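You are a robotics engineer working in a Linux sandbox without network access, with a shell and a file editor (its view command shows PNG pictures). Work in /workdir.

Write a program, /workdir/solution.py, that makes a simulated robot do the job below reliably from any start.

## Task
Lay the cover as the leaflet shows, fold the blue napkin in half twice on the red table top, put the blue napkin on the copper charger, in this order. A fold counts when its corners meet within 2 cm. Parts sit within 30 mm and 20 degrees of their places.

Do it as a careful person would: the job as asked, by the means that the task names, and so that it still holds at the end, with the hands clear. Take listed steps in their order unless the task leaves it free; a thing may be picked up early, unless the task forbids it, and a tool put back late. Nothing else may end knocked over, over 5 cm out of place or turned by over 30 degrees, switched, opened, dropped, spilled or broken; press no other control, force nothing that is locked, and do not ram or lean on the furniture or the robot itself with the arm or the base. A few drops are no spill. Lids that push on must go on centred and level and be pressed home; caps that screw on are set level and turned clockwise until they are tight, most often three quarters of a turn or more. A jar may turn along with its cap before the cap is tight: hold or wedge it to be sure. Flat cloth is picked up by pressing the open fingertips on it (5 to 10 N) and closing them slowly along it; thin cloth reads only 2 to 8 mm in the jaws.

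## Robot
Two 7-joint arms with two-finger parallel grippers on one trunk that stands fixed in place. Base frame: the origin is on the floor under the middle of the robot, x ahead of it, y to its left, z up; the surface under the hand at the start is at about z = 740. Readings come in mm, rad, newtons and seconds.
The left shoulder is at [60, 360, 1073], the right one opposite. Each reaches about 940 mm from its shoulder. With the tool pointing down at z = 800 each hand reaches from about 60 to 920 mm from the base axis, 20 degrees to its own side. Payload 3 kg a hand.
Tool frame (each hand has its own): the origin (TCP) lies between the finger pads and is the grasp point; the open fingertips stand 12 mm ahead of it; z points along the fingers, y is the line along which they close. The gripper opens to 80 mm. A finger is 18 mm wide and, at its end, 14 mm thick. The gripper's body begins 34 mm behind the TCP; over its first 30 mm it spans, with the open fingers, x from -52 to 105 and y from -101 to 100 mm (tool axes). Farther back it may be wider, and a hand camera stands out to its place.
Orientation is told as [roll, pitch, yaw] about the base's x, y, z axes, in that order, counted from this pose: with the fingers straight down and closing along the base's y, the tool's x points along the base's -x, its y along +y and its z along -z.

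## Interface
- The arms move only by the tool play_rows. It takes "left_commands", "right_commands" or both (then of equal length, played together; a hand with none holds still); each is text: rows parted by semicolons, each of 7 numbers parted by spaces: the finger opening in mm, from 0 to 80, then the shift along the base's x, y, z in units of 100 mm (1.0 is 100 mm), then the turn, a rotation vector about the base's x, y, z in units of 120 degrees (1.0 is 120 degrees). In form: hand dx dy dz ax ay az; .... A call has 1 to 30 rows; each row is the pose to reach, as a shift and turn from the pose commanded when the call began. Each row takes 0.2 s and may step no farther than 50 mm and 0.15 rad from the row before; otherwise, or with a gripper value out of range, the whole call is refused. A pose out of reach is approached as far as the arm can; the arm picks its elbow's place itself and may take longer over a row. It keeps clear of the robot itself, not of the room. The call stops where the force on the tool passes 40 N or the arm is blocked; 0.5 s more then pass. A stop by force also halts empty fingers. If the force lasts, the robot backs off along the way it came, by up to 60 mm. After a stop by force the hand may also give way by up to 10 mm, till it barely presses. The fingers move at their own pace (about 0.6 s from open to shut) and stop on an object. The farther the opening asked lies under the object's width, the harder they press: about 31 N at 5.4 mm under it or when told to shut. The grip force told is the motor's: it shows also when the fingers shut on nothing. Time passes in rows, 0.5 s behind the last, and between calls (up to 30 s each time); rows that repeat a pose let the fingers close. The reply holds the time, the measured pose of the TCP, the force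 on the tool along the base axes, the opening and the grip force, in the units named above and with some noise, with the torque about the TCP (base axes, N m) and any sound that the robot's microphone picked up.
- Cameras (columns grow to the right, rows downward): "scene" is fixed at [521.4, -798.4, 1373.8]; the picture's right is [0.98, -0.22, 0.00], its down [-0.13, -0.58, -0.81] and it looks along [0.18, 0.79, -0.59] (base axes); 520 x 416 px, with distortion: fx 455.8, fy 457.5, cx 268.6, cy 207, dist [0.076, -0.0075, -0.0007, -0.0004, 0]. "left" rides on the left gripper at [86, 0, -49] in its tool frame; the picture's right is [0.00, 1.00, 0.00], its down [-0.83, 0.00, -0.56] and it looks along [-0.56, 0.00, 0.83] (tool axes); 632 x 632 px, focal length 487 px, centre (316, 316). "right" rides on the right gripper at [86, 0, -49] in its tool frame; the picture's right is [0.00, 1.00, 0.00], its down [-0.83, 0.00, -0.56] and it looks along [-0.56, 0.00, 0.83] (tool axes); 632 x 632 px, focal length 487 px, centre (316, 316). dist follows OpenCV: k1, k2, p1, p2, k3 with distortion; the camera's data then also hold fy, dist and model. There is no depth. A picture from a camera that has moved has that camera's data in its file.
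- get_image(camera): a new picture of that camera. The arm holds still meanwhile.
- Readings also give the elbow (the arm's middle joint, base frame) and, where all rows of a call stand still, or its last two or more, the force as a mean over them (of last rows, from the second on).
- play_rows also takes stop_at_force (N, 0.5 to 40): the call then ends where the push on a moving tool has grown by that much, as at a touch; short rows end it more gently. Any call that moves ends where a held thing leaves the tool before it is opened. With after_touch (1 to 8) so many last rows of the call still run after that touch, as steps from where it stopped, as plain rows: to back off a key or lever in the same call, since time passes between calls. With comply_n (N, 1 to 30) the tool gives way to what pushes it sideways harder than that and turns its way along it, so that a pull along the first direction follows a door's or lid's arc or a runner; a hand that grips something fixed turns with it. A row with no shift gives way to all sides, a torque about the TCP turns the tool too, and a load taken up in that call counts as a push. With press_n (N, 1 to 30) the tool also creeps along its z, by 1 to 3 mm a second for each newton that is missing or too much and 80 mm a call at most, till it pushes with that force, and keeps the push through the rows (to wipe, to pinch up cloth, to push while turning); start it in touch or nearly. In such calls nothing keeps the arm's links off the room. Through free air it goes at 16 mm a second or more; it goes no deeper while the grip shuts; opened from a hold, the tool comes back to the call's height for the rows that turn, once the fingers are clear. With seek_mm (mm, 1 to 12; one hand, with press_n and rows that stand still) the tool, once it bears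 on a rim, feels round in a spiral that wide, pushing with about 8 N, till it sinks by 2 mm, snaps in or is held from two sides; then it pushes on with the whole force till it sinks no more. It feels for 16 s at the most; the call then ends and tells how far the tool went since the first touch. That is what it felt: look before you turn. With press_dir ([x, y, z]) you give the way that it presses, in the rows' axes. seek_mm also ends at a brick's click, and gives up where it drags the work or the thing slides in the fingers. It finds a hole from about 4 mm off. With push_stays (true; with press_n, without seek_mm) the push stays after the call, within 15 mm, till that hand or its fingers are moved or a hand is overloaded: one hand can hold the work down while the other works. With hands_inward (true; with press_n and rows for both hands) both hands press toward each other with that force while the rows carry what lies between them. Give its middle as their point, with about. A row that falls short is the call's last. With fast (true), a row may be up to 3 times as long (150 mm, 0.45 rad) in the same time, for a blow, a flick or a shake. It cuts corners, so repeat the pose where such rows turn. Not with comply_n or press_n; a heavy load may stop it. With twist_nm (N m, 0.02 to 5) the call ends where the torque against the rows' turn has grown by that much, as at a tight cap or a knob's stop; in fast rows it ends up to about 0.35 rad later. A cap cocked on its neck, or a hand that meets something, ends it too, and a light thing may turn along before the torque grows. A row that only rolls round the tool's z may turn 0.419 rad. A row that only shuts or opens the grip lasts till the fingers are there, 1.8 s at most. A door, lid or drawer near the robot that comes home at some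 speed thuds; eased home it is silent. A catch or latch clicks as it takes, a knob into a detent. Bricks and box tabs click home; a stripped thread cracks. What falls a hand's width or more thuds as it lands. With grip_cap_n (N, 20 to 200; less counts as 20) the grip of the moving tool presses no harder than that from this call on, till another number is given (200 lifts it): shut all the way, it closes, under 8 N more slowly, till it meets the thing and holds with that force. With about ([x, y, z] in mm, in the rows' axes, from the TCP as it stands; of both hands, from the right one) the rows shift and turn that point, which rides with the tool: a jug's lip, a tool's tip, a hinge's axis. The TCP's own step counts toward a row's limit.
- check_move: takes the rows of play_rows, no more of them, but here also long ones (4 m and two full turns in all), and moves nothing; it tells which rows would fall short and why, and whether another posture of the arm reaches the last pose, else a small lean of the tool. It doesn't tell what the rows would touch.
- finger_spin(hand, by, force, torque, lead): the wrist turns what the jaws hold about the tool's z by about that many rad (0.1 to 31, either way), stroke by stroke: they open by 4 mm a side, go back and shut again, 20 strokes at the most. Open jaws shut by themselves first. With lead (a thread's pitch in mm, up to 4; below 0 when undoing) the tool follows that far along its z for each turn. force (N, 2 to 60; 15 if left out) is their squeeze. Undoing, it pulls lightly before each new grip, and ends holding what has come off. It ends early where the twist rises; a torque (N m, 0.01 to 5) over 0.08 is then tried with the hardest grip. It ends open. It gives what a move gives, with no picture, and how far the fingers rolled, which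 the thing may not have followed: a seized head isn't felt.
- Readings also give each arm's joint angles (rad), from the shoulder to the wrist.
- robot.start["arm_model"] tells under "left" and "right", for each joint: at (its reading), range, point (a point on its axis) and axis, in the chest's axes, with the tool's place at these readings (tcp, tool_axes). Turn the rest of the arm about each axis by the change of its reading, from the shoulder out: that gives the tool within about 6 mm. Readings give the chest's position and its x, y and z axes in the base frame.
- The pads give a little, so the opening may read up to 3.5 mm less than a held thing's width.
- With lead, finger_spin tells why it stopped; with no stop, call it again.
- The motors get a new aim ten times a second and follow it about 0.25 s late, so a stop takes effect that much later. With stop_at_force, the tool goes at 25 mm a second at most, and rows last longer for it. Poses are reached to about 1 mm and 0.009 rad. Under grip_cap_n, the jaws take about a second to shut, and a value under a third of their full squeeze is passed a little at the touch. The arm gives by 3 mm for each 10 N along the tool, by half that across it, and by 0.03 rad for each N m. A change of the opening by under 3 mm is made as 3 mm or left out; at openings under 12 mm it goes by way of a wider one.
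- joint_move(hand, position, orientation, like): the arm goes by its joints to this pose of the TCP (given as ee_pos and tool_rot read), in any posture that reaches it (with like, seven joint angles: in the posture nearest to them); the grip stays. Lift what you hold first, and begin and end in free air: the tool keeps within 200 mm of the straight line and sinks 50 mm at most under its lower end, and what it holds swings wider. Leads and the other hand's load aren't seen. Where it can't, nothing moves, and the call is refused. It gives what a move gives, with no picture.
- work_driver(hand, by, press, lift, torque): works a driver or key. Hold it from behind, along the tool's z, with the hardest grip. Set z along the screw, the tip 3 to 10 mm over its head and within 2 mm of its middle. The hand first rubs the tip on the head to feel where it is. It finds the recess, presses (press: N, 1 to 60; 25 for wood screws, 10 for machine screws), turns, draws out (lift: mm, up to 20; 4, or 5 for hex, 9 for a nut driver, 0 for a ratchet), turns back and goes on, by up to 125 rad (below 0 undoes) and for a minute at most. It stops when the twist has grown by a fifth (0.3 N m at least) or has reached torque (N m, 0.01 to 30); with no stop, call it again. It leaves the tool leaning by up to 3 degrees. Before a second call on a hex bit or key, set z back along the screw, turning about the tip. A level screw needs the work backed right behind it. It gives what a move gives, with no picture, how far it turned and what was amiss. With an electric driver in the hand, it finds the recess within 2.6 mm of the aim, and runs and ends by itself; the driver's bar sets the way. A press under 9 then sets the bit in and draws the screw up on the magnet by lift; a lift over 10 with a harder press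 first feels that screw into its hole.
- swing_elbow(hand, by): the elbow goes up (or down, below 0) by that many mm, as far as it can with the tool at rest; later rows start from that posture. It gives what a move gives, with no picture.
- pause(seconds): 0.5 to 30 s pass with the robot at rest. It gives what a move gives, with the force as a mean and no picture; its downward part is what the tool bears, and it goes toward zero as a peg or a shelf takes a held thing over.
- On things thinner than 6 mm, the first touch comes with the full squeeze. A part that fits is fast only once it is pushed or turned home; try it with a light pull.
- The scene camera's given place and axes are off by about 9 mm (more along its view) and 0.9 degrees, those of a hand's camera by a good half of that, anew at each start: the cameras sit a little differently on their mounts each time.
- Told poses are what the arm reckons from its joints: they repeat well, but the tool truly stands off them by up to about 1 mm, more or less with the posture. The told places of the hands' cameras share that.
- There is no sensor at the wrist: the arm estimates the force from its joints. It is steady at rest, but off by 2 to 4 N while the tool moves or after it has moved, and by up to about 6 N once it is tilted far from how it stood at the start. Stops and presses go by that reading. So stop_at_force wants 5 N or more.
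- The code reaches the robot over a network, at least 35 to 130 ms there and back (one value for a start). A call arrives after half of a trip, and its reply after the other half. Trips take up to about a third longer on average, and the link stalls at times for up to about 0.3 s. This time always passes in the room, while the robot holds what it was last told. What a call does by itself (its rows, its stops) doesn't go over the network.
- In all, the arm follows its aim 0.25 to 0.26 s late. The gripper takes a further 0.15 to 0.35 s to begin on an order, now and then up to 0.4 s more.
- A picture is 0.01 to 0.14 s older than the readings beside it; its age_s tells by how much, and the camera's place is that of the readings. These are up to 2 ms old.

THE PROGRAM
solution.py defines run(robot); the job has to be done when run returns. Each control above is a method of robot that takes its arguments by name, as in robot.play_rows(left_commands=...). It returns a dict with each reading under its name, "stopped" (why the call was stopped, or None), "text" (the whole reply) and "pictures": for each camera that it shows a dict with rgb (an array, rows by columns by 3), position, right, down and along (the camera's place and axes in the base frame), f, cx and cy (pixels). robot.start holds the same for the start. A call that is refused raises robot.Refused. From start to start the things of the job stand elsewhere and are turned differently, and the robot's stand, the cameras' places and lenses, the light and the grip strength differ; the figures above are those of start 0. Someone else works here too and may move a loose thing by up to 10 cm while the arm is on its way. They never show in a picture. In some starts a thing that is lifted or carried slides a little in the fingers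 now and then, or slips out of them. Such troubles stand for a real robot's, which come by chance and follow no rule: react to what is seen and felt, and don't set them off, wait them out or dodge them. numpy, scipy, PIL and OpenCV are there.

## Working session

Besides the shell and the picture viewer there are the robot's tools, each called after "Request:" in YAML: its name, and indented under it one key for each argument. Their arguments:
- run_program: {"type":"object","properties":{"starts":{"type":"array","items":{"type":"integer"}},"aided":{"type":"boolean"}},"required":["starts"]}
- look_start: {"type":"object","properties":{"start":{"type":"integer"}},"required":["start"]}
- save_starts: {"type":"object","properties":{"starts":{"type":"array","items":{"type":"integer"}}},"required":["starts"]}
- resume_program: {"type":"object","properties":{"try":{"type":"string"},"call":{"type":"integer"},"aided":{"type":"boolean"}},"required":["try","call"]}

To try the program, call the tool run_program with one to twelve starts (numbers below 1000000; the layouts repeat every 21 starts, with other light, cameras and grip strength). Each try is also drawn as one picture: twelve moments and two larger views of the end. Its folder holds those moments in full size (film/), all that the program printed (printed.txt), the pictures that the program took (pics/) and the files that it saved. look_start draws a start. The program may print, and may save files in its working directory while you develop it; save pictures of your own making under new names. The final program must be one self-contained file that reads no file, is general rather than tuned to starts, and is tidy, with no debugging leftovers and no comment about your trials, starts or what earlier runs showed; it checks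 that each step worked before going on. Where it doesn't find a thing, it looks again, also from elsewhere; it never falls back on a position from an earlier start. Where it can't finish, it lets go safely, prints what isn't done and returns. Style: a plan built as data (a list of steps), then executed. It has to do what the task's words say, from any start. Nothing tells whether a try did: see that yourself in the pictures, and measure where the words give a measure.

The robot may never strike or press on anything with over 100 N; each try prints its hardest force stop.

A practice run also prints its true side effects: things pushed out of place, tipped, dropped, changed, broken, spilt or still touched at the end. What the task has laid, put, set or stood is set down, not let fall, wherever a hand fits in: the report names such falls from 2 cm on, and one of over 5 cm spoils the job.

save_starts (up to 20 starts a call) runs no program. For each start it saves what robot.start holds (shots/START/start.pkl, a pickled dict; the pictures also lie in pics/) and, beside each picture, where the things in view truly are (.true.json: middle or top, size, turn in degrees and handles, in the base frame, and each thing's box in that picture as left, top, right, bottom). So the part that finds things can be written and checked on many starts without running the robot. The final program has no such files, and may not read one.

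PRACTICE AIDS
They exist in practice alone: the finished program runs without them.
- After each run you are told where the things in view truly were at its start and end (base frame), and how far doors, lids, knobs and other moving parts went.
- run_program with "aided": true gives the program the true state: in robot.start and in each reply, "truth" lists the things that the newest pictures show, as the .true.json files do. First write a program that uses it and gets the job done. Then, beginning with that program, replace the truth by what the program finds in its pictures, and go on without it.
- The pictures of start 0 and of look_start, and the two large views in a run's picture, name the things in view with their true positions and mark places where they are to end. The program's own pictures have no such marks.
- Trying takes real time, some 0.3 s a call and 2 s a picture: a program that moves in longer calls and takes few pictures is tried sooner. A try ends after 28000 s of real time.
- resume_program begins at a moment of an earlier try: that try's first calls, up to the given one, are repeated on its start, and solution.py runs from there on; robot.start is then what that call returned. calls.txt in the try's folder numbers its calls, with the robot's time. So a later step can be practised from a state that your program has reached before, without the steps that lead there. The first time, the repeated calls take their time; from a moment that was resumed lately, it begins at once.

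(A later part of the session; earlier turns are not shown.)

```bash
cd /workdir; cat dev/p4_table.py dev/p5_cell.py
```

```text
# ---------------------------------------------------------------- room on the table

MAP_LOW, MAP_HIGH, CELL = np.array([250.0, -900.0]), np.array([1300.0, 900.0]), 2.5
LEAFLET_HEIGHT, LEAFLET_LEAN = 275.0, 25.0
Grasp = namedtuple("Grasp", "cost pose opening")
Transfer = namedtuple("Transfer", "cost hand pick place goal")
Pull = namedtuple("Pull", "cost hand start end")
AWKWARD = 70.0      # the cost of a grasp that is better avoided


def dense(outline):
    return np.vstack([np.linspace(a, b, 1 + int(length(b - a) / 8), endpoint=False)
                      for a, b in zip(outline, np.roll(outline, -1, axis=0))])


@functools.lru_cache(maxsize=None)
def gripper_points(opening):
    """Points on the undersides of the fingers and of the hand, in the tool's frame."""
    def slab(xs, ys, z):
        return [(x, y, z) for x in xs for y in ys]

    fingers = []
    for z, thick in ((TIP, 14), (-4, 16), (-20, 23)):
        for side in (-1, 1):
            fingers += slab((-9, 0, 9), side * (opening / 2 + np.linspace(0, thick, 3)), z)
    body = slab(np.linspace(-32, 32, 5), np.linspace(-101, 101, 13), -34)
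    body += slab((-52,), np.linspace(-40, 40, 5), -38)
    body += slab(np.linspace(45, 105, 5), (-20, 0, 20), -34) + slab((105,), (-20, 0, 20), -70)
    body += slab((-52, 35), np.linspace(-101, 101, 7), -100)
    for z in (-160, -260):
        body += [(x, y, z) for x, y in circle((0, 0), 60, 12)]
    return np.array(fingers, float), np.array(body, float)


def cells_of(xy):
    cells = np.rint((np.asarray(xy)[..., :2] - MAP_LOW) / CELL).astype(int)
    return np.clip(cells, 0, ((MAP_HIGH - MAP_LOW) / CELL).astype(int) - 1)


def grown(mask, margin):
    return morph(mask, cv2.MORPH_DILATE, 2 * round(margin / CELL) + 1)


class Table:
    """What the pictures have shown of the table: bare top, leaflet, napkin, charger and parts."""

    def __init__(self):
        size = ((MAP_HIGH - MAP_LOW) / CELL).astype(int)
        self.points = MAP_LOW + CELL * np.moveaxis(np.indices(size), 0, 2)
        self.seen, self.bare, self.cloth = (np.zeros(size, bool) for _ in range(3))
        self.charger = None
        self.spots = {}
        self.ahead = 0.0
        self.edge = None

    def note(self, view):
        pixels = view.project(with_z(self.points, TABLE_Z)).astype(np.float32)
        near = np.linalg.norm(self.points - view.at[:2], axis=2) < 1.6 * (view.at[2] - TABLE_Z)
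        seen = view.clear(pixels) & near

        def drawn(mask):
            return cv2.remap(mask.astype(np.uint8), pixels, None, cv2.INTER_NEAREST) > 0

        bare = morph(drawn(~view.off_table()) & seen, cv2.MORPH_OPEN, 3)
        self.cloth |= morph(drawn(cloth_mask(view)) & seen & ~self.bare, cv2.MORPH_OPEN, 9)
        self.cloth &= ~bare
        self.bare |= bare
        self.seen |= seen

    def note_cloth(self, outline):
        self.cloth = self.footprint(self.base(outline))

    def find_edge(self, views):
        """The near edge of the top, from cameras that stand over the top and so see none of its side."""
        points = [np.zeros((0, 2))]
        for view in views:
            chart = Chart(view, TABLE_Z)
            bare = morph(chart.mask(~view.off_table()), cv2.MORPH_OPEN, 7)
            first, columns = bare.argmax(axis=0), np.arange(bare.shape[1])
            points.append(chart.points[first, columns][(first >= 8) & chart.seen[first - 8, columns]])
        ahead, left = (np.vstack(points) - self.charger - (1.5, 0.0)).T
        if (ahead < 0).sum() < 200:
            return False
        fit = optimize.least_squares(lambda e: ahead - e[0] - e[1] * left, [np.median(ahead[ahead < 0]), 0.0],
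                                     loss="cauchy", f_scale=1.5)
        self.edge, self.ahead = fit.x[0], -math.degrees(math.atan(fit.x[1]))
        return (np.abs(fit.fun) < 3).sum() > 200

    def move_charger(self, xy):
        self.edge, self.charger = self.edge and -self.local(xy)[0], xy

    def from_charger(self, ahead, left):
        return placed([ahead, left], Spot(self.charger, self.ahead))

    def base(self, points):
        """Base coordinates of points given as mm in from the near edge and mm left of the charger's middle."""
        return placed(np.asarray(points) + (self.edge, 0.0), Spot(self.charger, self.ahead))

    def local(self, xy):
        return placed(np.asarray(xy) - self.charger, Spot(0.0, -self.ahead)) - (self.edge, 0.0)

    def on_top(self, xy, inset):
        """Whether points lie that far inside the part of the top that was seen."""
        top = np.zeros(self.bare.shape, np.uint8)
        cv2.fillConvexPoly(top, cv2.convexHull(cv2.findNonZero(morph(self.bare, cv2.MORPH_OPEN, 9).view(np.uint8))), 1)
        return CELL * ndimage.distance_transform_edt(top)[tuple(np.moveaxis(cells_of(xy), -1, 0))] >= inset

    def footprint(self, outline):
        mask = np.zeros(self.bare.shape, np.uint8)
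        cv2.fillPoly(mask, [cells_of(outline)[:, ::-1].astype(np.int32)], 1)
        return mask > 0

    def fixtures(self, margin, cloth_height):
        """Heights above the top of the leaflet, the charger and the napkin."""
        behind = self.points[..., 0] > self.charger[0] + CHARGER_RADIUS + 40
        no_part = ~grown(self.with_parts(np.zeros(self.bare.shape), self.spots, 0) > 0, 5)
        leaflet = grown(morph(~self.bare & behind & no_part, cv2.MORPH_OPEN, 25), margin + 2)
        depth = CELL * np.cumsum(leaflet, axis=0)
        heights = np.minimum(depth / math.tan(math.radians(LEAFLET_LEAN)), LEAFLET_HEIGHT)
        return np.maximum.reduce([heights, self.charger_height(self.points, margin),
                                  cloth_height * grown(self.cloth & no_part, margin)])

    def charger_height(self, xy, margin=0.0):
        return np.interp(np.linalg.norm(xy - self.charger, axis=-1),
                         [100 - margin, 112 - margin, 135 - margin, CHARGER_RADIUS + margin], [5, 10, 15, 15], right=0)

    def with_parts(self, heights, spots, margin):
        for name, spot in spots.items():
            heights = np.maximum(heights, PARTS[name].height * grown(
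                self.footprint(placed(PARTS[name].outline, spot)), margin))
        return heights

    def heights(self, margin, without=(), cloth_height=60.0):
        others = {n: s for n, s in self.spots.items() if n not in without}
        return self.with_parts(self.fixtures(margin, cloth_height), others, margin)


def headroom(heights, points):
    """How far the lowest of these points stays above what stands under it."""
    return float((points[:, 2] - TABLE_Z - heights[tuple(cells_of(points).T)]).min())


def carried(points, p):
    return p[:3] + points @ tool_axes(p).T


def hand_fits(heights, p, opening):
    fingers, body = gripper_points(opening)
    return headroom(heights, carried(fingers, p)) > -1.0 and headroom(heights, carried(body, p)) > 2.5


def hand_points(opening):
    return np.vstack(gripper_points(opening))


def path_headroom(heights, points, poses):
    """The least headroom of points of the tool along a path through these poses."""
    steps = [np.linspace(a, b, 2 + int(max(length((b - a)[:3]) / 12, np.abs(b - a)[3:].max() / 5)))
             for a, b in zip(poses, poses[1:])]
    return min(headroom(heights, carried(points, p)) for p in np.vstack([poses[0], *steps]))


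class Planner:
    """Chooses how a part gets from where it is to its place."""

    MARGINS = ((12.0, 0.0), (7.0, 12.0), (3.0, 40.0))       # mm kept from other things, and its cost
    PITCHES = (0, -10, 10, -15, -20, 20, -25, -30, 30, 38, 45)
    # The hand's pitch as it takes a fallen part and as it stands it up. The part rocks upright by what is missing.
    TIPPINGS = {"glass": ((44, -40), (38, -40), (-20, 62), (-12, 66), (30, -42)),
                "tea light": ((45, -25), (-20, 50), (36, -25), (-12, 50))}

    def __init__(self, table):
        self.table = table
        self.fixtures = [table.fixtures(margin, cloth_height=35.0) for margin, _ in self.MARGINS]

    def maps(self, spots, name):
        others = {n: s for n, s in spots.items() if n != name}
        return [self.table.with_parts(fixed, others, margin) for fixed, (margin, _) in zip(self.fixtures, self.MARGINS)]

    def holds(self, name, picking):
        """Ways to hold a part: (seat, turn of the hand on it, roll, cost). The seat tells how it sits in the
        fingers: their pitch, their place along it, how far they stay back from its middle, and its turn."""
        symmetry = PARTS[name].symmetry
        for pitch in self.PITCHES:
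            if symmetry == 0:
                yield from (((pitch, 0, back, 0), turn, 0, abs(pitch) + 4 * back)
                            for turn in range(0, 360, 15) for back in ((0, 10) if pitch > 30 else (0,)))
                continue
            skews = (0, -15, 15, -28, 28) if picking else (0,)
            rolls = (0, -7, 7, -13, 13, -18, 18)[:1 if not picking else 3 if symmetry == 360 else 7]
            for along, back in ((0, 0), (-18, 0), (12, 0)) if symmetry == 360 else ((0, 0), (0, 16)):
                for turn in range(0, 360, 180 if symmetry == 360 else 90):
                    seat = (pitch, along, back, turn % symmetry)
                    cost = abs(pitch) + abs(along) + 4 * back
                    yield from ((seat, turn + skew, roll, cost + 2.5 * abs(roll) + 2 * abs(skew))
                                for skew in skews for roll in rolls)

    def grasps(self, name, spot, hand, maps, picking):
        """The cheapest feasible grasp for each way the part can sit in the fingers."""
        part, best, support = PARTS[name], {}, self.table.charger_height(spot.xy)
        if length(spot.xy - shoulder(hand)[:2]) > 910:
            return best
        rooms = [i for i, heights in enumerate(maps)
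                 if picking or headroom(heights, with_z(placed(dense(part.outline), spot), TABLE_Z)) >= 0]
        for seat, turn, roll, cost in sorted(self.holds(name, picking), key=lambda hold: hold[3]) if rooms else ():
            if seat in best and best[seat].cost < cost:
                continue
            p = unwound(hand, pose(placed([seat[1], 0], spot), part.grip_z + support, spot.yaw + turn, seat[0], roll))
            p[:3] -= seat[2] * tool_axes(p)[:, 2]
            if not reachable(hand, raised(p, 3.0)):
                continue
            cost += 0.6 * max(0.0, stretch(hand, p) - 685) + 0.06 * abs(wrist_twist(hand, p) - 20)
            skew = abs(wrap(turn, 90)) if part.symmetry else 0
            span = part.width + (45 if part.symmetry == 90 else 18) * math.sin(math.radians(skew))
            for room in rooms:
                for slack, dear in ((26, 0), (14, 8)) if picking and not roll else ((14, 0),):
                    opening = min(80.0, span + slack)
                    fingers = carried(gripper_points(opening)[0], p)
                    floor = self.table.charger_height(fingers[:, :2], self.MARGINS[room][0]) if support else 0.0
                    q = raised(p, max(0.0, (TABLE_Z + floor + 1.2 - fingers[:, 2]).max()))
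                    total = cost + dear + self.MARGINS[room][1]
                    if (seat not in best or total < best[seat].cost) and hand_fits(maps[room], q, opening):
                        best[seat] = Grasp(total, q, opening)
        return best

    def picks(self, name, spots):
        maps = self.maps(spots, name)
        return {hand: self.grasps(name, spots[name], hand, maps, True) for hand in HANDS}

    def direct(self, name, picks, goal, maps):
        """The cheapest single pick and place, or None."""
        options = []
        for hand in HANDS:
            places = self.grasps(name, goal, hand, maps, False) if picks[hand] else {}
            options += [Transfer(picks[hand][s].cost + places[s].cost + 40, hand, picks[hand][s], places[s], goal)
                        for s in places if s in picks[hand]]
        return min(options, key=lambda t: t.cost, default=None)

    def free_spots(self, name, maps, start, goal):
        """Roomy spots on the top, those least out of the way first."""
        grid = self.table.points[::8, ::8].reshape(-1, 2)
        grid = grid[self.table.on_top(grid, 55) & (grid[:, 0] < 880)]
        yaws = {0: (0,), 90: (start.yaw, goal.yaw), 360: goal.yaw + np.arange(-90, 61, 30)}
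        spots = [Spot(xy, yaw) for xy in grid for yaw in yaws[PARTS[name].symmetry]
                 if length(xy - start.xy) > 40 and length(xy - goal.xy) > 60]
        outline = dense(PARTS[name].outline)
        spots = [s for s in spots if headroom(maps[0], with_z(placed(outline, s), TABLE_Z)) >= 0]
        inside = self.table.on_top(np.array([placed(outline, s) for s in spots]), 30).all(axis=1)
        return sorted((s for s, ok in zip(spots, inside) if ok),
                      key=lambda s: length(s.xy - start.xy) + length(s.xy - goal.xy) + abs(s.xy[0] - 650))

    def by_way_of(self, name, spots, picks, goal, candidates, enough):
        """Pairs of transfers through the first few candidate spots that serve, the cheapest first."""
        maps, pairs = self.maps(spots, name), []
        for spot in candidates[:80]:
            first = self.direct(name, picks, spot, maps)
            second = first and self.direct(name, self.picks(name, {**spots, name: spot}), goal, maps)
            if second:
                pairs.append([first, second])
            if len(pairs) == enough:
                break
        return sorted(pairs, key=total_cost)

    def route(self, name, goal, spots):
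        """One transfer, or two by way of a spot that both grasps can serve; None if there is no way."""
        maps, picks = self.maps(spots, name), self.picks(name, spots)
        givers = [hand for hand in HANDS if picks[hand]]
        takers = [hand for hand in HANDS if self.grasps(name, goal, hand, maps, False)]
        awkward = cheapest(picks) > (AWKWARD if length(spots[name].xy - goal.xy) > 60 else 1000.0)
        pull = takers and awkward and PARTS[name].symmetry == 360 and self.pull(name, spots, maps)
        if pull or not givers or not takers:
            return pull or None
        single = self.direct(name, picks, goal, maps)
        options = [[single]] if single else []
        if single is None or single.cost > 120:
            between = [s for s in self.free_spots(name, maps, spots[name], goal)
                       if all(min(length(s.xy - shoulder(h)[:2]) for h in hands) < 785 for hands in (givers, takers))]
            options += self.by_way_of(name, spots, picks, goal, between, 6)
        return min(options, key=total_cost, default=None)

    def pull(self, name, spots, maps):
        """Cutlery that is hard to grasp where it lies is drawn nearer under the shut fingertips."""
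        spot, outline = spots[name], dense(PARTS[name].outline)
        hand = min(HANDS, key=lambda h: length(spot.xy - shoulder(h)[:2]))
        inward = bearing(shoulder(hand)[:2] - spot.xy)
        for distance, swing in itertools.product((75, 60, 45, 100, 30), (0, -25, 25, -50, 50)):
            way = distance * heading(inward + swing)
            line = [Spot(spot.xy + share * way, spot.yaw) for share in np.linspace(0.3, 1, 5)]
            if any(headroom(maps[2], with_z(placed(outline, s), TABLE_Z)) < 0 for s in line):
                continue
            for along, pitch, skew in itertools.product((-10, -40, 45, -65), (20, 30, 38), (0, -20, 20)):
                start = unwound(hand, pose(placed([along, 0], spot) - 3 * heading(inward), 0, inward + skew, pitch))
                start[:3] += (0, 0, TABLE_Z + 4) - tool_axes(start) @ (-9.0, 0.0, TIP)
                end = start + [*way, 0, 0, 0, 0]
                if all(reachable(hand, p) and hand_fits(maps[2], p, 0.0) for p in np.linspace(start, end, 5)):
                    cost = cheapest(self.picks(name, {**spots, name: line[-1]}))
                    if cost < cheapest(self.picks(name, spots)) - 25:
                        return [Pull(200.0, hand, start, end)]
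                    break
        return None

    def next_move(self, name, goals, later):
        """(part, transfer) that brings this part nearer its place. Other parts go aside first where they
        are in its way, those already laid last of all, and so do later ones that it would shut in."""
        spots = self.table.spots
        later = [n for n in later if n in spots]
        legs = self.route(name, goals[name], spots)
        if legs:
            for other in later:
                if not any(self.picks(other, {**spots, name: goals[name]}).values()):
                    transfer = self.set_aside(other, goals)
                    if transfer:
                        return other, transfer
            return name, legs[0]
        laid = [n for n in spots if n != name and n not in later]
        for away in [*zip(later), *itertools.combinations(later, 2), *zip(laid), *itertools.combinations(laid, 2)]:
            if self.route(name, goals[name], {n: s for n, s in spots.items() if n not in away}):
                for other in away:
                    transfer = self.set_aside(other, goals)
                    if transfer:
                        return other, transfer
        return None, None

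    def set_aside(self, name, goals):
        """A transfer to a spot clear of the other parts and of their places, or None."""
        spots = self.table.spots
        maps, picks = self.maps(spots, name), self.picks(name, spots)
        givers = [hand for hand in HANDS if picks[hand]]
        gap = 135 if PARTS[name].height > 45 else 60
        wanted = np.vstack([placed(dense(PARTS[n].outline), s)
                            for n, s in [*goals.items(), *spots.items()] if n != name])
        clear = [s for s in (self.free_spots(name, maps, spots[name], goals[name]) if givers else ())
                 if np.linalg.norm(wanted - s.xy, axis=1).min() > gap
                 and min(length(s.xy - shoulder(hand)[:2]) for hand in givers) < 790]
        transfers = (self.direct(name, picks, spot, maps) for spot in clear[:80])
        return min(itertools.islice(filter(None, transfers), 6), key=lambda t: t.cost, default=None)

    def rightings(self, name, fallen):
        """Transfers that take a fallen round part by its flanks and stand it on the nearest spot that has room.
        The hand tilts one way for the pick and the other way for the place, and points away from the shoulder."""
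        part, heights = PARTS[name], self.maps(self.table.spots, name)[2]
        floor = TABLE_Z + self.table.charger_height(fallen.xy + part.height / 2 * heading(fallen.yaw))
        grip = rings_of(name, fallen, floor, [(0.0, part.grip_z - TABLE_Z)])[0]
        opening, hands = part.width + 24, sorted(HANDS, key=lambda hand: length(grip[:2] - shoulder(hand)[:2]))
        spots = [xy for xy in self.table.points[::8, ::8].reshape(-1, 2) if length(xy - grip[:2]) < 330
                 and np.ptp(heights[tuple(cells_of(circle(xy, 45)).T)]) == 0 and heights[tuple(cells_of(xy))] <= 5]
        spots = sorted(np.array(spots)[self.table.on_top(spots, 70)], key=lambda xy: length(xy - grip[:2]))
        for (first, last), hand in itertools.product(self.TIPPINGS[name], hands):
            pick = unwound(hand, pose(grip[:2], grip[2] + 2, fallen.yaw + 180 * (last > 0), first))
            if not (reachable(hand, pick) and hand_fits(heights, pick, opening)):
                continue
            load = (rings_of(name, fallen, floor, ROUND[name]) - pick[:3]) @ tool_axes(pick)
            for xy, swing in itertools.product(spots, (0, -30, 30)):
                yaw = bearing(xy - shoulder(hand)[:2]) + 180 * (last > 0) + swing
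                place = unwound(hand, pose(xy, 0.0, yaw, last))
                place[2] = TABLE_Z + self.table.charger_height(xy) - carried(load, place)[:, 2].min()
                if reachable(hand, place) and hand_fits(heights, place, opening):
                    yield Transfer(0.0, hand, Grasp(0.0, pick, opening), Grasp(0.0, place, opening), Spot(xy, 0.0))
                    break


def cheapest(picks):
    return min((grasp.cost for grasps in picks.values() for grasp in grasps.values()), default=math.inf)


def total_cost(transfers):
    return sum(transfer.cost for transfer in transfers)


# ---------------------------------------------------------------- looking and getting about

TRAVEL_Z = 880.0
REST = {hand: pose((430, 430 * SIDE[hand]), 1050) for hand in HANDS}
# Views of the charger: distance, yaw against the arm's direction, offset of the point looked at.
RIM_VIEWS = ((380, 35, 0), (470, 0, 0), (200, 0, 130), (380, -30, 0), (340, -70, 0), (220, -60, 130))
# Views along the table's edge: the hand, and how far left of the charger it stands.
EDGE_VIEWS = (("right", -130), ("left", 560))
# Points to look at, ahead of and left of the charger.
OVERVIEW = ((110, 500), (110, 260), (130, 20), (130, -220))
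SEARCH = [(ahead, left) for ahead in (220, 60, -100) for left in range(-360, 760, 180)]


class Workplace:
    """The arms, their cameras and what they have shown of the table."""

    def __init__(self, robot):
        self.arms, self.table = Arms(robot), Table()
        self.mounts = {hand: NO_MOUNT_ERROR for hand in HANDS}

    def view(self, hand):
        return View(self.arms.picture(hand), self.mounts[hand])

    def go(self, hand, *poses, **options):
        stopped = self.arms.move(hand, *poses, **options)
        if stopped:
            raise Trouble("the %s hand did not get there (%s)" % (hand, stopped))

    def way_to(self, hand, p):
        """Poses that take the empty hand to p over everything on the table."""
        here, p = self.arms.aim[hand], unwound(hand, p)
        ends = [at_height(q, max(q[2], TRAVEL_Z)) for q in (here, p)]
        if self.table.edge is not None:
            heights, points = self.table.heights(8.0), hand_points(80.0)
            if path_headroom(heights, points, drawn_in(hand, ends)) < 10:
                inside = [q - [max(0.0, q[0] - self.table.charger[0] - 30), 0, -40, 0, 0, 0] for q in ends]
                ends = [ends[0], *inside, ends[1]]
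        return drawn_in(hand, [here, *ends, p])[1:] or [p]

    def travel(self, hand, p, opening=80.0):
        """Takes the empty hand to p, by way of its rest if the arm finds no other."""
        self.rest(OTHER[hand])
        if self.arms.move(hand, *self.way_to(hand, p), opening=opening):
            self.rest(hand)
            self.go(hand, *self.way_to(hand, p), opening=opening)

    def rest(self, *hands):
        for hand in hands:
            stuck = not self.arms.arrived(hand, REST[hand], 10.0) and self.arms.move(hand, *self.way_to(hand, REST[hand]))
            if (stuck or self.arms.wound_up(hand)) and self.arms.aim[hand][2] > TRAVEL_Z - 5:
                self.arms.swing_to(hand, REST[hand])
            if not self.arms.arrived(hand, REST[hand], 10.0):
                raise Trouble("the %s hand did not get to its rest" % hand)

    def withdraw(self):
        """Both hands go to rest: first the one that is farther out, unless the other hems it in."""
        order = sorted(HANDS, key=lambda hand: -self.arms.aim[hand][0])
        with contextlib.suppress(Trouble):
            self.rest(*order)
        self.rest(*order[::-1])

    def vantage(self, hand, target, distance, yaw, pitches):
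        """A safe pose within reach from which the hand's camera looks at the target, or None."""
        heights = None if self.table.edge is None else self.table.heights(15.0)
        for pitch in pitches:
            p = unwound(hand, viewpoint(target, distance, yaw, pitch))
            room = math.inf if heights is None else headroom(heights, carried(hand_points(80.0), p))
            apart = SIDE[hand] * p[1] > -130 or length(p[:2] - REST[OTHER[hand]][:2]) > 330
            if stretch(hand, p) < ARM_REACH - 8 and reachable(hand, p) and apart and room > 20 and p[2] > TABLE_Z + 90:
                return p
        return None

    def look_at(self, xy, distance, hand=None, swing=0.0, pitches=(15, 0, -12, -22)):
        """A view of that point of the table, if possible by the hand named, or else by the nearer one."""
        for h in sorted(HANDS, key=lambda h: (h != hand, length(xy - shoulder(h)[:2]))):
            yaw = swing + 0.6 * bearing(xy - shoulder(h)[:2])
            p = self.vantage(h, with_z(xy, TABLE_Z), distance, yaw, pitches)
            if p is not None:
                self.travel(h, p)
                return self.view(h)
        return None

    def take_stock(self, view):
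        """Enters all that a view shows; returns the names of the parts found in it."""
        self.table.note(view)
        charger, found = find_charger(view), set()
        if charger and length(charger[0] - self.table.charger) > 10:
            self.table.move_charger(charger[0])
        for name in PARTS:
            spot = find_part(view, name, self.table)
            if spot is None and name == "glass":
                spot = fit_round([view], name, self.table, fallen=False)
            if spot is not None:
                self.table.spots[name] = spot
                found.add(name)
            elif name in self.table.spots and not still_there(view, name, self.table.spots[name]):
                del self.table.spots[name]
            if name in LOOKALIKES and name in self.table.spots:
                cv2.fillPoly(view.cutlery, [outline_in(view, name, self.table.spots[name]).astype(np.int32)], 1)
        return found

    def find_charger(self):
        searches = [lambda h=h: self.view(h) for h in HANDS[::-1]]
        searches += [lambda y=y: self.look_at(np.array([650.0, y]), 480) for y in (-150, 150, -400, 400)]
        for search in searches:
            view = search()
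            found = view and find_charger(view)
            if found:
                return found[0]
        raise Trouble("the charger is not to be seen")

    def review(self):
        """Looks at the charger and what stands round it; returns the names of the parts found."""
        view = self.look_at(self.table.from_charger(70, 0), 500, pitches=(15, 22, 0, -12))
        return self.take_stock(view) if view else set()

    def calibrate(self, hand, centre):
        """Finds how this hand's camera sits on its mount; returns the charger's middle and the views."""
        outward, views = bearing(centre - shoulder(hand)[:2]), []
        for distance, swing, offset in RIM_VIEWS:
            yaw = outward + SIDE[hand] * swing
            p = self.vantage(hand, with_z(centre - offset * heading(yaw), CHARGER_RIM_Z), distance, yaw,
                             (15, 0, -12, -22) if distance > 400 else (0, -12, -22))
            if p is not None:
                self.travel(hand, p)
                views.append(self.view(hand))
                found = None if offset else find_charger(views[-1])
                centre = found[0] if found else centre
        for _ in range(2):
            sightings = [(view, rim_pixels(view, centre)) for view in views]
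            sightings = [(view, rim) for view, rim in sightings if len(rim) >= 25]
            if len(sightings) < 3:
                raise Trouble("too few views of the charger's rim")
            mount, centre, misfit = fit_mount(sightings, centre)
            views = [view.remount(mount) for view in views]
        if misfit > 1.5:
            raise Trouble("the views of the charger's rim disagree")
        self.mounts[hand] = mount
        return centre, views

    def find_edge(self):
        views = []
        for hand, left in EDGE_VIEWS:
            self.travel(hand, pose(self.table.charger + (-130, left), 980, -90 * SIDE[hand]))
            views.append(self.view(hand))
            self.table.note(views[-1])
        if not self.table.find_edge(views):
            raise Trouble("the table's edge is not to be seen")

    def survey(self):
        centre, centres = self.find_charger(), []
        for hand in HANDS[::-1]:
            centre, views = self.calibrate(hand, centre)
            centres.append(centre)
            for view in views:
                self.table.note(view)
        self.table.charger = np.mean(centres, axis=0)
        for point in OVERVIEW:
            view = self.look_at(self.table.from_charger(*point), 480)
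            if view:
                self.take_stock(view)
        self.find_edge()
        for name in PARTS:
            if name not in self.table.spots:
                self.search(name, self.hint())

    def search(self, name, near):
        """Looks the table over for a part, beginning near that point."""
        points = sorted((self.table.from_charger(*point) for point in SEARCH), key=lambda xy: length(xy - near))
        for xy in [near] + points:
            view = self.look_at(xy, 380)
            if view and name in self.take_stock(view):
                return
        raise Trouble("the %s is not to be seen" % name)

    def hint(self):
        """The middle of a small patch of the top that is neither bare nor accounted for."""
        table = self.table
        odd = table.seen & ~table.bare & (table.heights(10.0) <= 0) & table.on_top(table.points, 20)
        patch = largest(morph(odd, cv2.MORPH_OPEN, 5))
        return table.points[patch].mean(axis=0) if patch.any() else table.charger
```

```bash
cd /workdir; cat dev/p6_cover.py dev/p9_job.py; cat dev/e24.py dev/spy.py dev/full.py dev/e23.py
```

```text
# ---------------------------------------------------------------- laying the cover

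# The leaflet's steps in their order: each part's place ahead of and left of the charger's middle.
COVER = {"fork": (-20, 184), "spoon": (-20, -189), "glass": (149, -140),
         "favour box": (159, 129), "tea light": (194, 0)}
PLACE_WITHIN, TURN_WITHIN = 11.0, 7.0
HOVER = 65.0
CARRY_LOW = 18.0
CARRY_STEP = 11.0       # mm a row for parts that would topple if they slipped out at speed
# Detours of a carried part: how far it is drawn toward the robot at the start, the middle and the end of its way.
DETOURS = ((0, 0, 0), (0, 40, 0), (0, -40, 0), (0, 90, 0), (0, -80, 0), (50, 0, 0), (-40, 0, 0), (70, 70, 70), (130, 130, 130))


def sag(name):
    """So much lower a part may come to hang as it slides in the fingers."""
    return PARTS[name].height - (PARTS[name].grip_z - TOUCH_Z)


class Cover:
    """Brings the loose parts to their places round the charger."""

    def __init__(self, place):
        self.place, self.arms, self.table = place, place.arms, place.table
        self.doubted = {}

    def goals(self):
        return {name: Spot(self.table.from_charger(*at), self.table.ahead) for name, at in COVER.items()}

    def in_place(self, name, slack=1.0):
        spot, goal, symmetry = self.table.spots[name], self.goals()[name], PARTS[name].symmetry
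        turn = abs(wrap(spot.yaw - goal.yaw, symmetry)) if symmetry else 0.0
        return length(spot.xy - goal.xy) <= slack * PLACE_WITHIN and turn <= slack * TURN_WITHIN

    def inspect(self, name, hand=None, near=None):
        """Looks closely at a part, and for it if it is not where it was."""
        near = self.table.spots[name].xy if near is None and name in self.table.spots else near
        if near is None:
            near = self.place.hint()
        for distance, swing in ((310, 0), (350, 50), (350, -50)):
            view = self.place.look_at(near, distance, hand, swing, pitches=(10, 0, 20, -12, -22))
            if view and name in self.place.take_stock(view):
                if length(self.table.spots[name].xy - near) < 40:
                    return
                near = self.table.spots[name].xy
        if not self.make_out(name, near):
            self.place.search(name, near)

    def make_out(self, name, near):
        """Looks from all sides at a part that may have been dropped, and stands it up if it has fallen over;
        returns whether it can now be taken. From a slant, the tea light looks the same standing or lying."""
        for _ in range(4):
            views = [view for swing in (0, 80, -80, 180) for view in [self.place.look_at(near, 380, swing=swing)] if view]
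            upright = [self.table.spots[name].xy for view in views if name in self.place.take_stock(view)]
            if any(length(a - b) < 6 for a, b in itertools.combinations(upright, 2)):
                return True
            self.table.spots.pop(name, None)
            fallen = fit_round(views, name, self.table, fallen=True) if name in ROUND else None
            if fallen is None:
                leaning = find_leaning(views, name, self.table)
                self.table.spots.update({name: leaning} if leaning else {})
                return leaning is not None
            transfer = next(Planner(self.table).rightings(name, fallen), None)
            if transfer is None:
                raise Trouble("the %s lies on its side where no hand can stand it up" % name)
            ends = [transfer.pick.pose, transfer.place.pose]
            room = path_headroom(self.table.heights(10.0), hand_points(80.0), ends)
            self.place.travel(transfer.hand, raised(ends[0], HOVER), transfer.pick.opening)
            self.carry(name, transfer, [raised(p, max(35.0, PARTS[name].height / 2 + 10 - room)) for p in ends])
            near = self.arms.aim[transfer.hand][:2]
        return False

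    def lay(self, name):
        """Brings a part to its place, after any earlier one that has left its own."""
        order = list(COVER)
        self.place.review()
        looked, moves = set(), 0
        for _ in range(40):
            for missing in [n for n in order if n not in self.table.spots]:
                self.inspect(missing)
            due = next((n for n in order[:order.index(name)] if not self.in_place(n, slack=2.0)), name)
            if due == name and self.in_place(name, slack=1.0 if moves < 5 else 2.0):
                return
            mover, transfer = Planner(self.table).next_move(due, self.goals(), order[order.index(due) + 1:])
            if mover is None:
                for other in order:
                    self.inspect(other)
                raise Trouble("no way to bring the %s to its place" % due)
            near = self.table.spots[mover].xy
            if (mover, transfer.hand) in looked:
                looked, moves = set(), moves + 1
                near = (self.pull if isinstance(transfer, Pull) else self.transfer)(mover, transfer)
            self.inspect(mover, transfer.hand, near)
            looked.add((mover, transfer.hand))
        raise Trouble("the %s does not stay in its place" % name)

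    def check(self):
        """Looks at the laid cover, and lays again what has left its place."""
        found = self.place.review()
        for name in COVER:
            if name not in found or not self.in_place(name, slack=1.5):
                self.inspect(name)
            if not self.in_place(name, slack=1.8):
                self.lay(name)

    def release(self):
        """Sets down whatever part is held, where it is."""
        for hand in HANDS:
            if self.arms.opening[hand] == 0 and self.arms.width(hand) > 2.0:
                self.set_down(hand, at_height(self.arms.aim[hand], TOUCH_Z))
                self.arms.grip(hand, min(80.0, self.arms.width(hand) + 14))
                self.arms.move(hand, raised(self.arms.aim[hand], HOVER), step=25.0)

    def has_moved(self, hand, name):
        """Whether the view from over a part fails to show it, unless a closer look has just refuted such a doubt."""
        spot, doubted = self.table.spots[name], self.doubted.pop(name, math.inf)
        if length(doubted - spot.xy) > 10 and not still_there(self.place.view(hand), name, spot):
            self.doubted[name] = spot.xy
        return name in self.doubted

    def pull(self, name, pull):
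        """Draws cutlery nearer; returns where it is to be looked for afterwards."""
        hand, start = pull.hand, self.table.spots[name]
        self.place.travel(hand, raised(pull.start, HOVER))
        if self.has_moved(hand, name):
            return start.xy
        self.arms.grip(hand, 0.0)
        self.arms.move(hand, raised(pull.start, 22.0), step=15.0, stop_at_force=7.0)
        self.arms.move(hand, raised(pull.start, -2.0), step=3.0, stop_at_force=5.0)
        if self.arms.measured(hand)[2] < pull.start[2] + PARTS[name].height:
            self.arms.move(hand, at_height(pull.end, self.arms.aim[hand][2]), step=5.0, press_n=4.0, press_dir=[0, 0, -1])
        self.arms.move(hand, raised(self.arms.aim[hand], HOVER), step=15.0)
        return start.xy + self.arms.aim[hand][:2] - pull.start[:2]

    def transfer(self, name, transfer):
        """One pick and place; returns where the part is to be looked for afterwards."""
        hand, start = transfer.hand, self.table.spots[name]
        way = self.carrying_way(name, transfer)
        self.place.travel(hand, raised(transfer.pick.pose, HOVER), transfer.pick.opening)
        if self.has_moved(hand, name):
            return start.xy
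        placed_well, end = self.carry(name, transfer, way), self.arms.aim[hand][:2]
        if not placed_well and name in ROUND and self.make_out(name, end):
            return self.table.spots[name].xy
        return end

    def carry(self, name, transfer, way):
        """Takes the part under the hand along that way and sets it down; returns whether all went well."""
        hand, went_well = transfer.hand, False
        try:
            self.pick(hand, name, transfer.pick.pose)
            self.place.go(hand, way[0], step=20.0)
            self.check_hold(hand, name)
            self.place.go(hand, *way[1:], step=CARRY_STEP if PARTS[name].height > 20 else 45.0)
            self.check_hold(hand, name)
            if self.set_down(hand, transfer.place.pose) > sag(name) + 3.0:
                self.place.go(hand, *way[::-1])
                raise Trouble("something is in the way at its place")
            self.table.spots[name], went_well = transfer.goal, True
        except Trouble as trouble:
            print("moving the %s: %s" % (name, trouble))
            if self.holds(hand, name):
                self.set_down(hand, at_height(self.arms.aim[hand], transfer.place.pose[2]))
        self.arms.grip(hand, min(80.0, max(transfer.place.opening, self.arms.width(hand))))
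        here = self.arms.aim[hand]
        self.arms.move(hand, at_height(here, max(here[2], PARTS[name].grip_z + HOVER)), step=25.0)
        return went_well

    def holds(self, hand, name):
        return self.arms.opening[hand] == 0 and self.arms.width(hand) > 0.4 * PARTS[name].width

    def check_hold(self, hand, name):
        if not self.holds(hand, name):
            raise Trouble("it is not in the fingers")

    def pick(self, hand, name, p):
        self.arms.move(hand, p, step=5.0, stop_at_force=7.0)
        if self.arms.measured(hand)[2] > p[2] + 3.0:
            raise Trouble("the fingers met something on the way down")
        self.arms.grip(hand, 0.0)
        self.check_hold(hand, name)

    def set_down(self, hand, p):
        """Lowers the held part till it stands; returns how far above p that is."""
        for force in (6.0, 9.0):
            self.arms.move(hand, raised(p, -2.0), step=5.0, stop_at_force=force)
            if self.arms.measured(hand)[2] < p[2] + 3.0:
                break
        return self.arms.measured(hand)[2] - p[2]

    def carrying_way(self, name, transfer):
        """A path that keeps the part as low as the things on its way allow, so that it could not fall far."""
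        hand, pick, place = transfer.hand, transfer.pick.pose, transfer.place.pose
        foot = with_z(placed(dense(PARTS[name].outline), self.table.spots[name]), TABLE_Z)
        load, gripper = (foot - pick[:3]) @ tool_axes(pick), hand_points(PARTS[name].width)
        under_hand = self.table.heights(8.0, without=(name,), cloth_height=50.0)
        under_load = self.table.heights(12.0, without=(name,), cloth_height=42.0 - sag(name))
        under_load += sag(name) * (under_load > 0)
        options = []
        for detour in DETOURS:
            bends = np.linspace(pick, place, 3) - np.outer(detour, (1, 0, 0, 0, 0, 0))
            if self.table.on_top(bends[np.flatnonzero(detour), :2], 50).all():
                line = drawn_in(hand, [pick, *bends, place], leg=20.0)
                lifts = [max(CARRY_LOW, 10 - headroom(under_hand, carried(gripper, p)),
                             4 - headroom(under_load, carried(load, p))) for p in line]
                lifts = ndimage.grey_closing(ndimage.maximum_filter1d(lifts, 3), 4, mode="nearest")
                options.append(((lifts ** 2).sum(), [raised(p, lift) for p, lift in zip(line, lifts)]))
        return min(options, key=lambda option: option[0])[1]


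# ---------------------------------------------------------------- the job

# Each action checks its own result. After a trouble, release frees the hands and the step is tried again;
# if what earlier steps did is undone, the plan goes back to the step named by redo.
Step = namedtuple("Step", "what action release attempts redo", defaults=[None])


def make_plan(place):
    cover, napkin, spread = Cover(place), Napkin(place), "spread the napkin"
    return [
        Step("look the table over", place.survey, cover.release, 3),
        *(Step("lay the " + name, functools.partial(cover.lay, name), cover.release, 4) for name in COVER),
        Step(spread, napkin.spread, napkin.release, 12),
        Step("check the cover before folding", cover.check, cover.release, 3),
        Step("fold the napkin in half", napkin.first_fold, napkin.release, 6, spread),
        Step("fold it in half again", napkin.second_fold, napkin.release, 6, spread),
        Step("turn its open side to the edge", napkin.turn_round, napkin.release, 4, spread),
        Step("put the napkin on the charger", napkin.serve, napkin.release, 5, spread),
        Step("check the cover at the end", cover.check, cover.release, 3),
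        Step("take the hands away", place.withdraw, cover.release, 3),
    ]


def attempt(what, action):
    """Runs an action; returns the trouble that it met, or None. Whatever that is, the hands still have to let go."""
    try:
        action()
    except Exception as trouble:
        print("%s: %s" % (what, trouble))
        return trouble
    return None


def execute(plan):
    """Returns the steps that are not done."""
    index, failures = 0, Counter()
    while index < len(plan):
        step = plan[index]
        trouble = attempt(step.what, step.action)
        if trouble is None:
            index += 1
            continue
        attempt("let go", step.release)
        failures[step.what] += 1
        if isinstance(trouble, Undone) and step.redo:
            index = [earlier.what for earlier in plan].index(step.redo)
        if failures[step.what] >= step.attempts:
            break
    return plan[index:]


def run(robot):
    place = Workplace(robot)
    undone = execute(make_plan(place))
    if undone:
        attempt("take the hands away", place.withdraw)
        print("Not done: " + "; ".join(step.what for step in undone[:-1] or undone))
    else:
        print("The cover is laid, and the napkin lies folded on the charger.")


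def run(robot):
    plan_of = make_plan
    def planned(place):
        plan = plan_of(place)
        plan[6] = plan[6]._replace(attempts=2)
        plan[8:12] = [s._replace(attempts=3) for s in plan[8:12]]
        return plan
    globals()['make_plan'] = planned
    spied(robot)


import os, pickle
np.set_printoptions(precision=0, suppress=True, linewidth=200)
def truth_of(w, cams=('scene', 'left', 'right')):
    for cam in cams:
        for t in w.arms.robot.get_image(camera=cam).get('truth', []):
            if t['name'] == 'blue napkin': return t
def nap(w, tag=''):
    t = truth_of(w)
    if t is None: return print('   ', tag, 'no truth')
    c = np.array(t['own_corners']); l = np.hstack([w.table.local(c[:, :2]), c[:, 2:] - 740])
    D = [[length(a - b) for a in c] for b in c]
    print('    T %.0f' % w.arms.reply['clock'], tag, np.rint(l).astype(int).tolist(), 'open', t['lies_open'], 'top', int(t['top_z'] - 740), 'sides', [int(D[i][i - 1]) for i in range(4)], 'max', int(np.max(D)), flush=True)
def wrapm(obj, name, before=None, after=None):
    f = getattr(obj, name)
    def g(*a, **k):
        if before: before(*a, **k)
        r = f(*a, **k)
        if after: after(r, *a, **k)
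        return r
    setattr(obj, name, g)
def I(a): return np.rint(np.asarray(a, float)).astype(int).tolist()
def spy(w, n, aided=True):
    g = w.arms
    def stop(s, paths, *a, **o):
        if s and 'stop_at_force' not in o:
            print('   STOP', g.reply['clock'], s, [l[:160] for l in g.reply['text'].split('\n') if 'reach' in l or 'clear' in l or 'short' in l], {h: (I(g.measured(h)), I(p[-1]), I(g.reply[h + '_elbow'])) for h, p in paths.items()}, flush=True)
    wrapm(g, 'play', after=stop)
    wrapm(g, 'can_play', after=lambda r, p: print('   can', r, [I(g.reply[h + '_elbow']) for h in HANDS], '' if r else g.robot.check_move(**{hand + "_commands": "; ".join(g.row(hand, g.opening[hand], q) for q in path[:30]) for hand, path in p.items()})['text'][:700].replace('\n', ' | '), flush=True))
    T = (lambda tag: nap(w, tag)) if aided else (lambda tag: None)
    def looked(sh, *a, **k):
        s = sh.sheet(); print('  look %.0f' % g.reply['clock'], I(s.corners), 'size %.0f %.0f turn %.0f miss %s fill %.2f' % (*s[1:4], I(s[4]), s[5]), flush=True); T('')
    wrapm(n, 'look', after=looked)
    wrapm(n, 'corners_near', after=lambda r, h, *a: print('  corners', h, [(I(c.at), int(c.inward), int(c.angle), c.legs, round(c.shading, 2)) for c in r], flush=True))
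    wrapm(n.hands, 'pinch', after=lambda r, h, *a: print('  pinch', h, r, I([*a[0].at, a[0].yaw]), g.width(h), n.hands.empty[h], flush=True))
    wrapm(n.hands, 'tauten', after=lambda r: (print('  taut %.0f' % r, I(n.hands.points())), T('')))
    def sc(c, t): print('  scoop', I(c)); T('before')
    wrapm(n.hands, 'scoop', before=sc, after=lambda r, c, t: print('   widths', n.hands.last, r, flush=True))
    wrapm(g, 'play', after=lambda *a, **k: g.opening['left'] == 0 and setattr(n.hands, 'last', [g.width(h) for h in HANDS]))
    wrapm(n, 'drag_end', before=lambda c, s: print('  drag', I(s)), after=lambda *a: T('dragged'))
    wrapm(n.hands, 'let_go', before=lambda *a: (print('  let go', I(n.hands.points()), [g.width(h) for h in HANDS]), T('held')))
    wrapm(n.hands, 'open_wide', before=lambda *a: (print('  open', I(n.hands.points()), [g.width(h) for h in HANDS], [I(g.aim[h][3:]) for h in HANDS]), T('held')))
    def glanced(sh, h, at, yaw, d, *a):
        if d > 300: print('  glance', h, 'area %.2f' % (sh.area / NAPKIN ** 2), 'len', I(length(sh.tips(HEAD)[0] - HEAD)), [(I(c.at), c.legs, round(c.shading, 2)) for c in sh.corners()], flush=True); T('')
    wrapm(n, 'glance', after=glanced)
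    forces = []
    wrapm(g, 'play', after=lambda *a, **k: forces.append(round(float((g.force('right') - g.force('left'))[1] / 2), 1)))
    wrapm(n.hands, 'tauten', before=lambda: forces.clear(), after=lambda r: print('  forces', forces[:2], forces[-7:]))
    for way in ('take_hem', 'take_corners', 'take_askew'): wrapm(n, way, after=lambda r, s, way=way: print('  ' + way, r, 'area %.2f' % (s.area / NAPKIN ** 2), flush=True))
    wrapm(n, 'free_corners', after=lambda *a: T('free'))
    nc = Shape.end_corner
    def near(self, e, *a):
        r = nc(self, e, *a); print('    end', I(r), 'expected', I(e), flush=True); return r
    Shape.end_corner = near
LAID = {13: '015_start13', 15: '015_start15', 17: '015_start17'}
START = int(os.getcwd().split('start')[-1]) if 'start' in os.getcwd() else 0
RUN = int(os.getcwd().split('/')[-1].split('_')[0]) if os.getcwd().split('/')[-1][:1].isdigit() else 0
def resumed(robot, fresh=False):
    w = Workplace(robot)
    d, w.mounts = pickle.load(open('/workdir/runs/%s/laid.pkl' % LAID[START], 'rb'))
    vars(w.table).update(d); w.table.spots = {n: Spot(*s) for n, s in w.table.spots.items()}
    w.table.cloth[:] = False
    if fresh: w.find_edge(); print('edge', w.table.edge, w.table.ahead, w.table.charger)
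    else: w.table.edge, w.table.ahead = 450 - w.table.charger[0], 0.0
    n = Napkin(w); spy(w, n)
    return w, n


class Counting:
    def __init__(self, robot):
        self._r, self.n, self.start, self.Refused = robot, 0, robot.start, robot.Refused
    def __getattr__(self, name):
        f = getattr(self._r, name)
        def g(**k):
            self.n += 1
            return f(**k)
        return g
def dump(w, n, name):
    pickle.dump((vars(w.table) | {'spots': {k: tuple(s) for k, s in w.table.spots.items()}}, w.mounts, n.middle, n.hands.empty, n.open_side), open(name, 'wb'))
def load(w, n, name):
    d, w.mounts, n.middle, n.hands.empty, n.open_side = pickle.load(open(name, 'rb'))
    vars(w.table).update(d); w.table.spots = {k: Spot(*s) for k, s in w.table.spots.items()}
def spy_cover(w, c):
    def tr(name, t):
        a = w.table.spots[name]; way = c.carrying_way(name, t)
        print('  %.0f %s %s c%d %s->%s lift %s' % (w.arms.reply['clock'], name, t.hand, t.cost, I([*a.xy, a.yaw]), I([*t.goal.xy, t.goal.yaw]), I([p[2] - t.pick.pose[2] for p in way[::3]])), flush=True)
    wrapm(c, 'transfer', before=tr)
    wrapm(c, 'pull', before=lambda name, t: print('  %.0f pull' % w.arms.reply['clock'], name, w.table.spots[name], I(t.start), I(t.end)))
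def spied(robot, state=None, first=0, last=None, once=False, echo=False):
    aided = 'truth' in robot.start
    robot = Counting(robot)
    w = Workplace(robot)
    plan = make_plan(w)
    n, c = plan[6].action.__self__, plan[7].action.__self__
    if state: load(w, n, state)
    spy(w, n, aided); spy_cover(w, c)
    log = []
    qf = open('q.txt', 'w')
    def traced(r, *a, **k):
        g = w.arms
        print(robot.n, '%.0f' % g.reply['clock'], *[(I(g.measured(h)), np.round(g.reply[h + '_joint angles'], 1).tolist()) for h in HANDS], (r or '')[:30], file=qf, flush=True)
    wrapm(w.arms, 'play', after=traced); wrapm(w.arms, 'swing_to', after=traced); wrapm(w.arms, 'raise_elbow', after=traced)
    def wrapped(i, step):
        def f():
            name = 's_%d.pkl' % robot.n
            dump(w, n, name)
            print('== %d %s  call %d T %.0f' % (i, step.what, robot.n, w.arms.reply['clock']), flush=True)
            try: step.action()
            except Exception as e:
                if not isinstance(e, Trouble): import traceback; traceback.print_exc(file=__import__('sys').stdout); log.append('EXC')
                log.append('%d@%.0f %s' % (i, w.arms.reply['clock'], str(e)[:70])); raise
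            if aided and i in (8, 9, 10, 11):
                t = truth_of(w)
                if t:
                    k = np.array(t['own_corners']); D = np.linalg.norm(k[:, None] - k, axis=2)
                    log.append('F%d %s' % (i - 7, I(np.sort(D, axis=1)[:, 1].max()) if i == 8 else I(D.max())))
        return step._replace(action=f)
    steps = [wrapped(i, s) for i, s in enumerate(plan)]
    if first: steps = [s._replace(action=(lambda s=s, done=[]: s.action() if done else done.append(1))) if i < first else s for i, s in enumerate(steps)]
    if once: steps = [s._replace(attempts=1) if i >= 6 else s for i, s in enumerate(steps)]
    import traceback, sys, io
    out = open('log.txt', 'w'); so = sys.stdout; sys.stdout = out
    try:
        undone = execute(steps[:last])
    except Exception:
        traceback.print_exc(file=out); undone = ['crash']; log.append(traceback.format_exc()[-400:])
    sys.stdout = so; out.close()
    if echo: print(open('log.txt').read()[-1750:])
    print('UNDONE' if undone else 'DONE', log)


def run(robot):
    name, st, near = {6202: ('tea light', '087_start6202/s_148', (774, -20)), 6200: ('glass', '087_start6200/s_39', (688, -89))}[START]
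    w = Workplace(robot); c, n = Cover(w), Napkin(w)
    load(w, n, '/workdir/runs/%s.pkl' % st); spy(w, n, False)
    wrapm(c, 'carry', before=lambda nm, t, way: print('  carry', t.hand, I(t.pick.pose), I(t.place.pose), I(way[0][2] - t.pick.pose[2])), after=lambda r, *a: print('   ->', r, 'T', I(w.arms.reply['clock'])))
    def truth():
        for cam in ('scene', 'right', 'left'):
            for t in robot.get_image(camera=cam).get('truth', []):
                if name in t['name']: return t['centre'], t['tilt']
    rng = np.random.default_rng(START)
    near = np.array(near, float)
    for k in range(6):
        print(k, 'before', truth())
        try: ok = c.stand_up(name, near)
        except Trouble as e: ok = False; print('TROUBLE', e)
        print(k, 'after', ok, truth(), flush=True)
        if not ok: break
        xy = w.table.spots[name].xy
        hand = min(HANDS, key=lambda h: length(xy - shoulder(h)[:2]))
        H = w.table.heights(8.0, without=(name,))
        for _ in range(3000):
            p = unwound(hand, pose(xy, PARTS[name].grip_z + 3 + w.table.charger_height(xy), rng.uniform(0, 360), -38 if name == 'glass' else -25))
            to = w.table.charger + (rng.uniform(-60, 60, 2) if k % 2 else np.array([rng.uniform(-90, 130), rng.uniform(-330, 330)]))
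            q = unwound(hand, pose(to, 766 + w.table.charger_height(to), rng.uniform(0, 360), 44))
            if (k % 2 or H[tuple(cells_of(circle(to, 45)).T)].max() == 0) and all(reachable(hand, x) and reachable(hand, raised(x, 70)) and hand_fits(H, x, 72.0) for x in (p, q)): break
        else:
            print('no topple'); break
        w.travel(hand, raised(p, 65), 72.0)
        Cover.carry(c, name, Transfer(0, hand, Grasp(0, p, 72.0), Grasp(0, q, 72.0), Spot(to, 0)), [raised(p, 70), raised(q, 70)])
        near = to + rng.uniform(-50, 50, 2)
```

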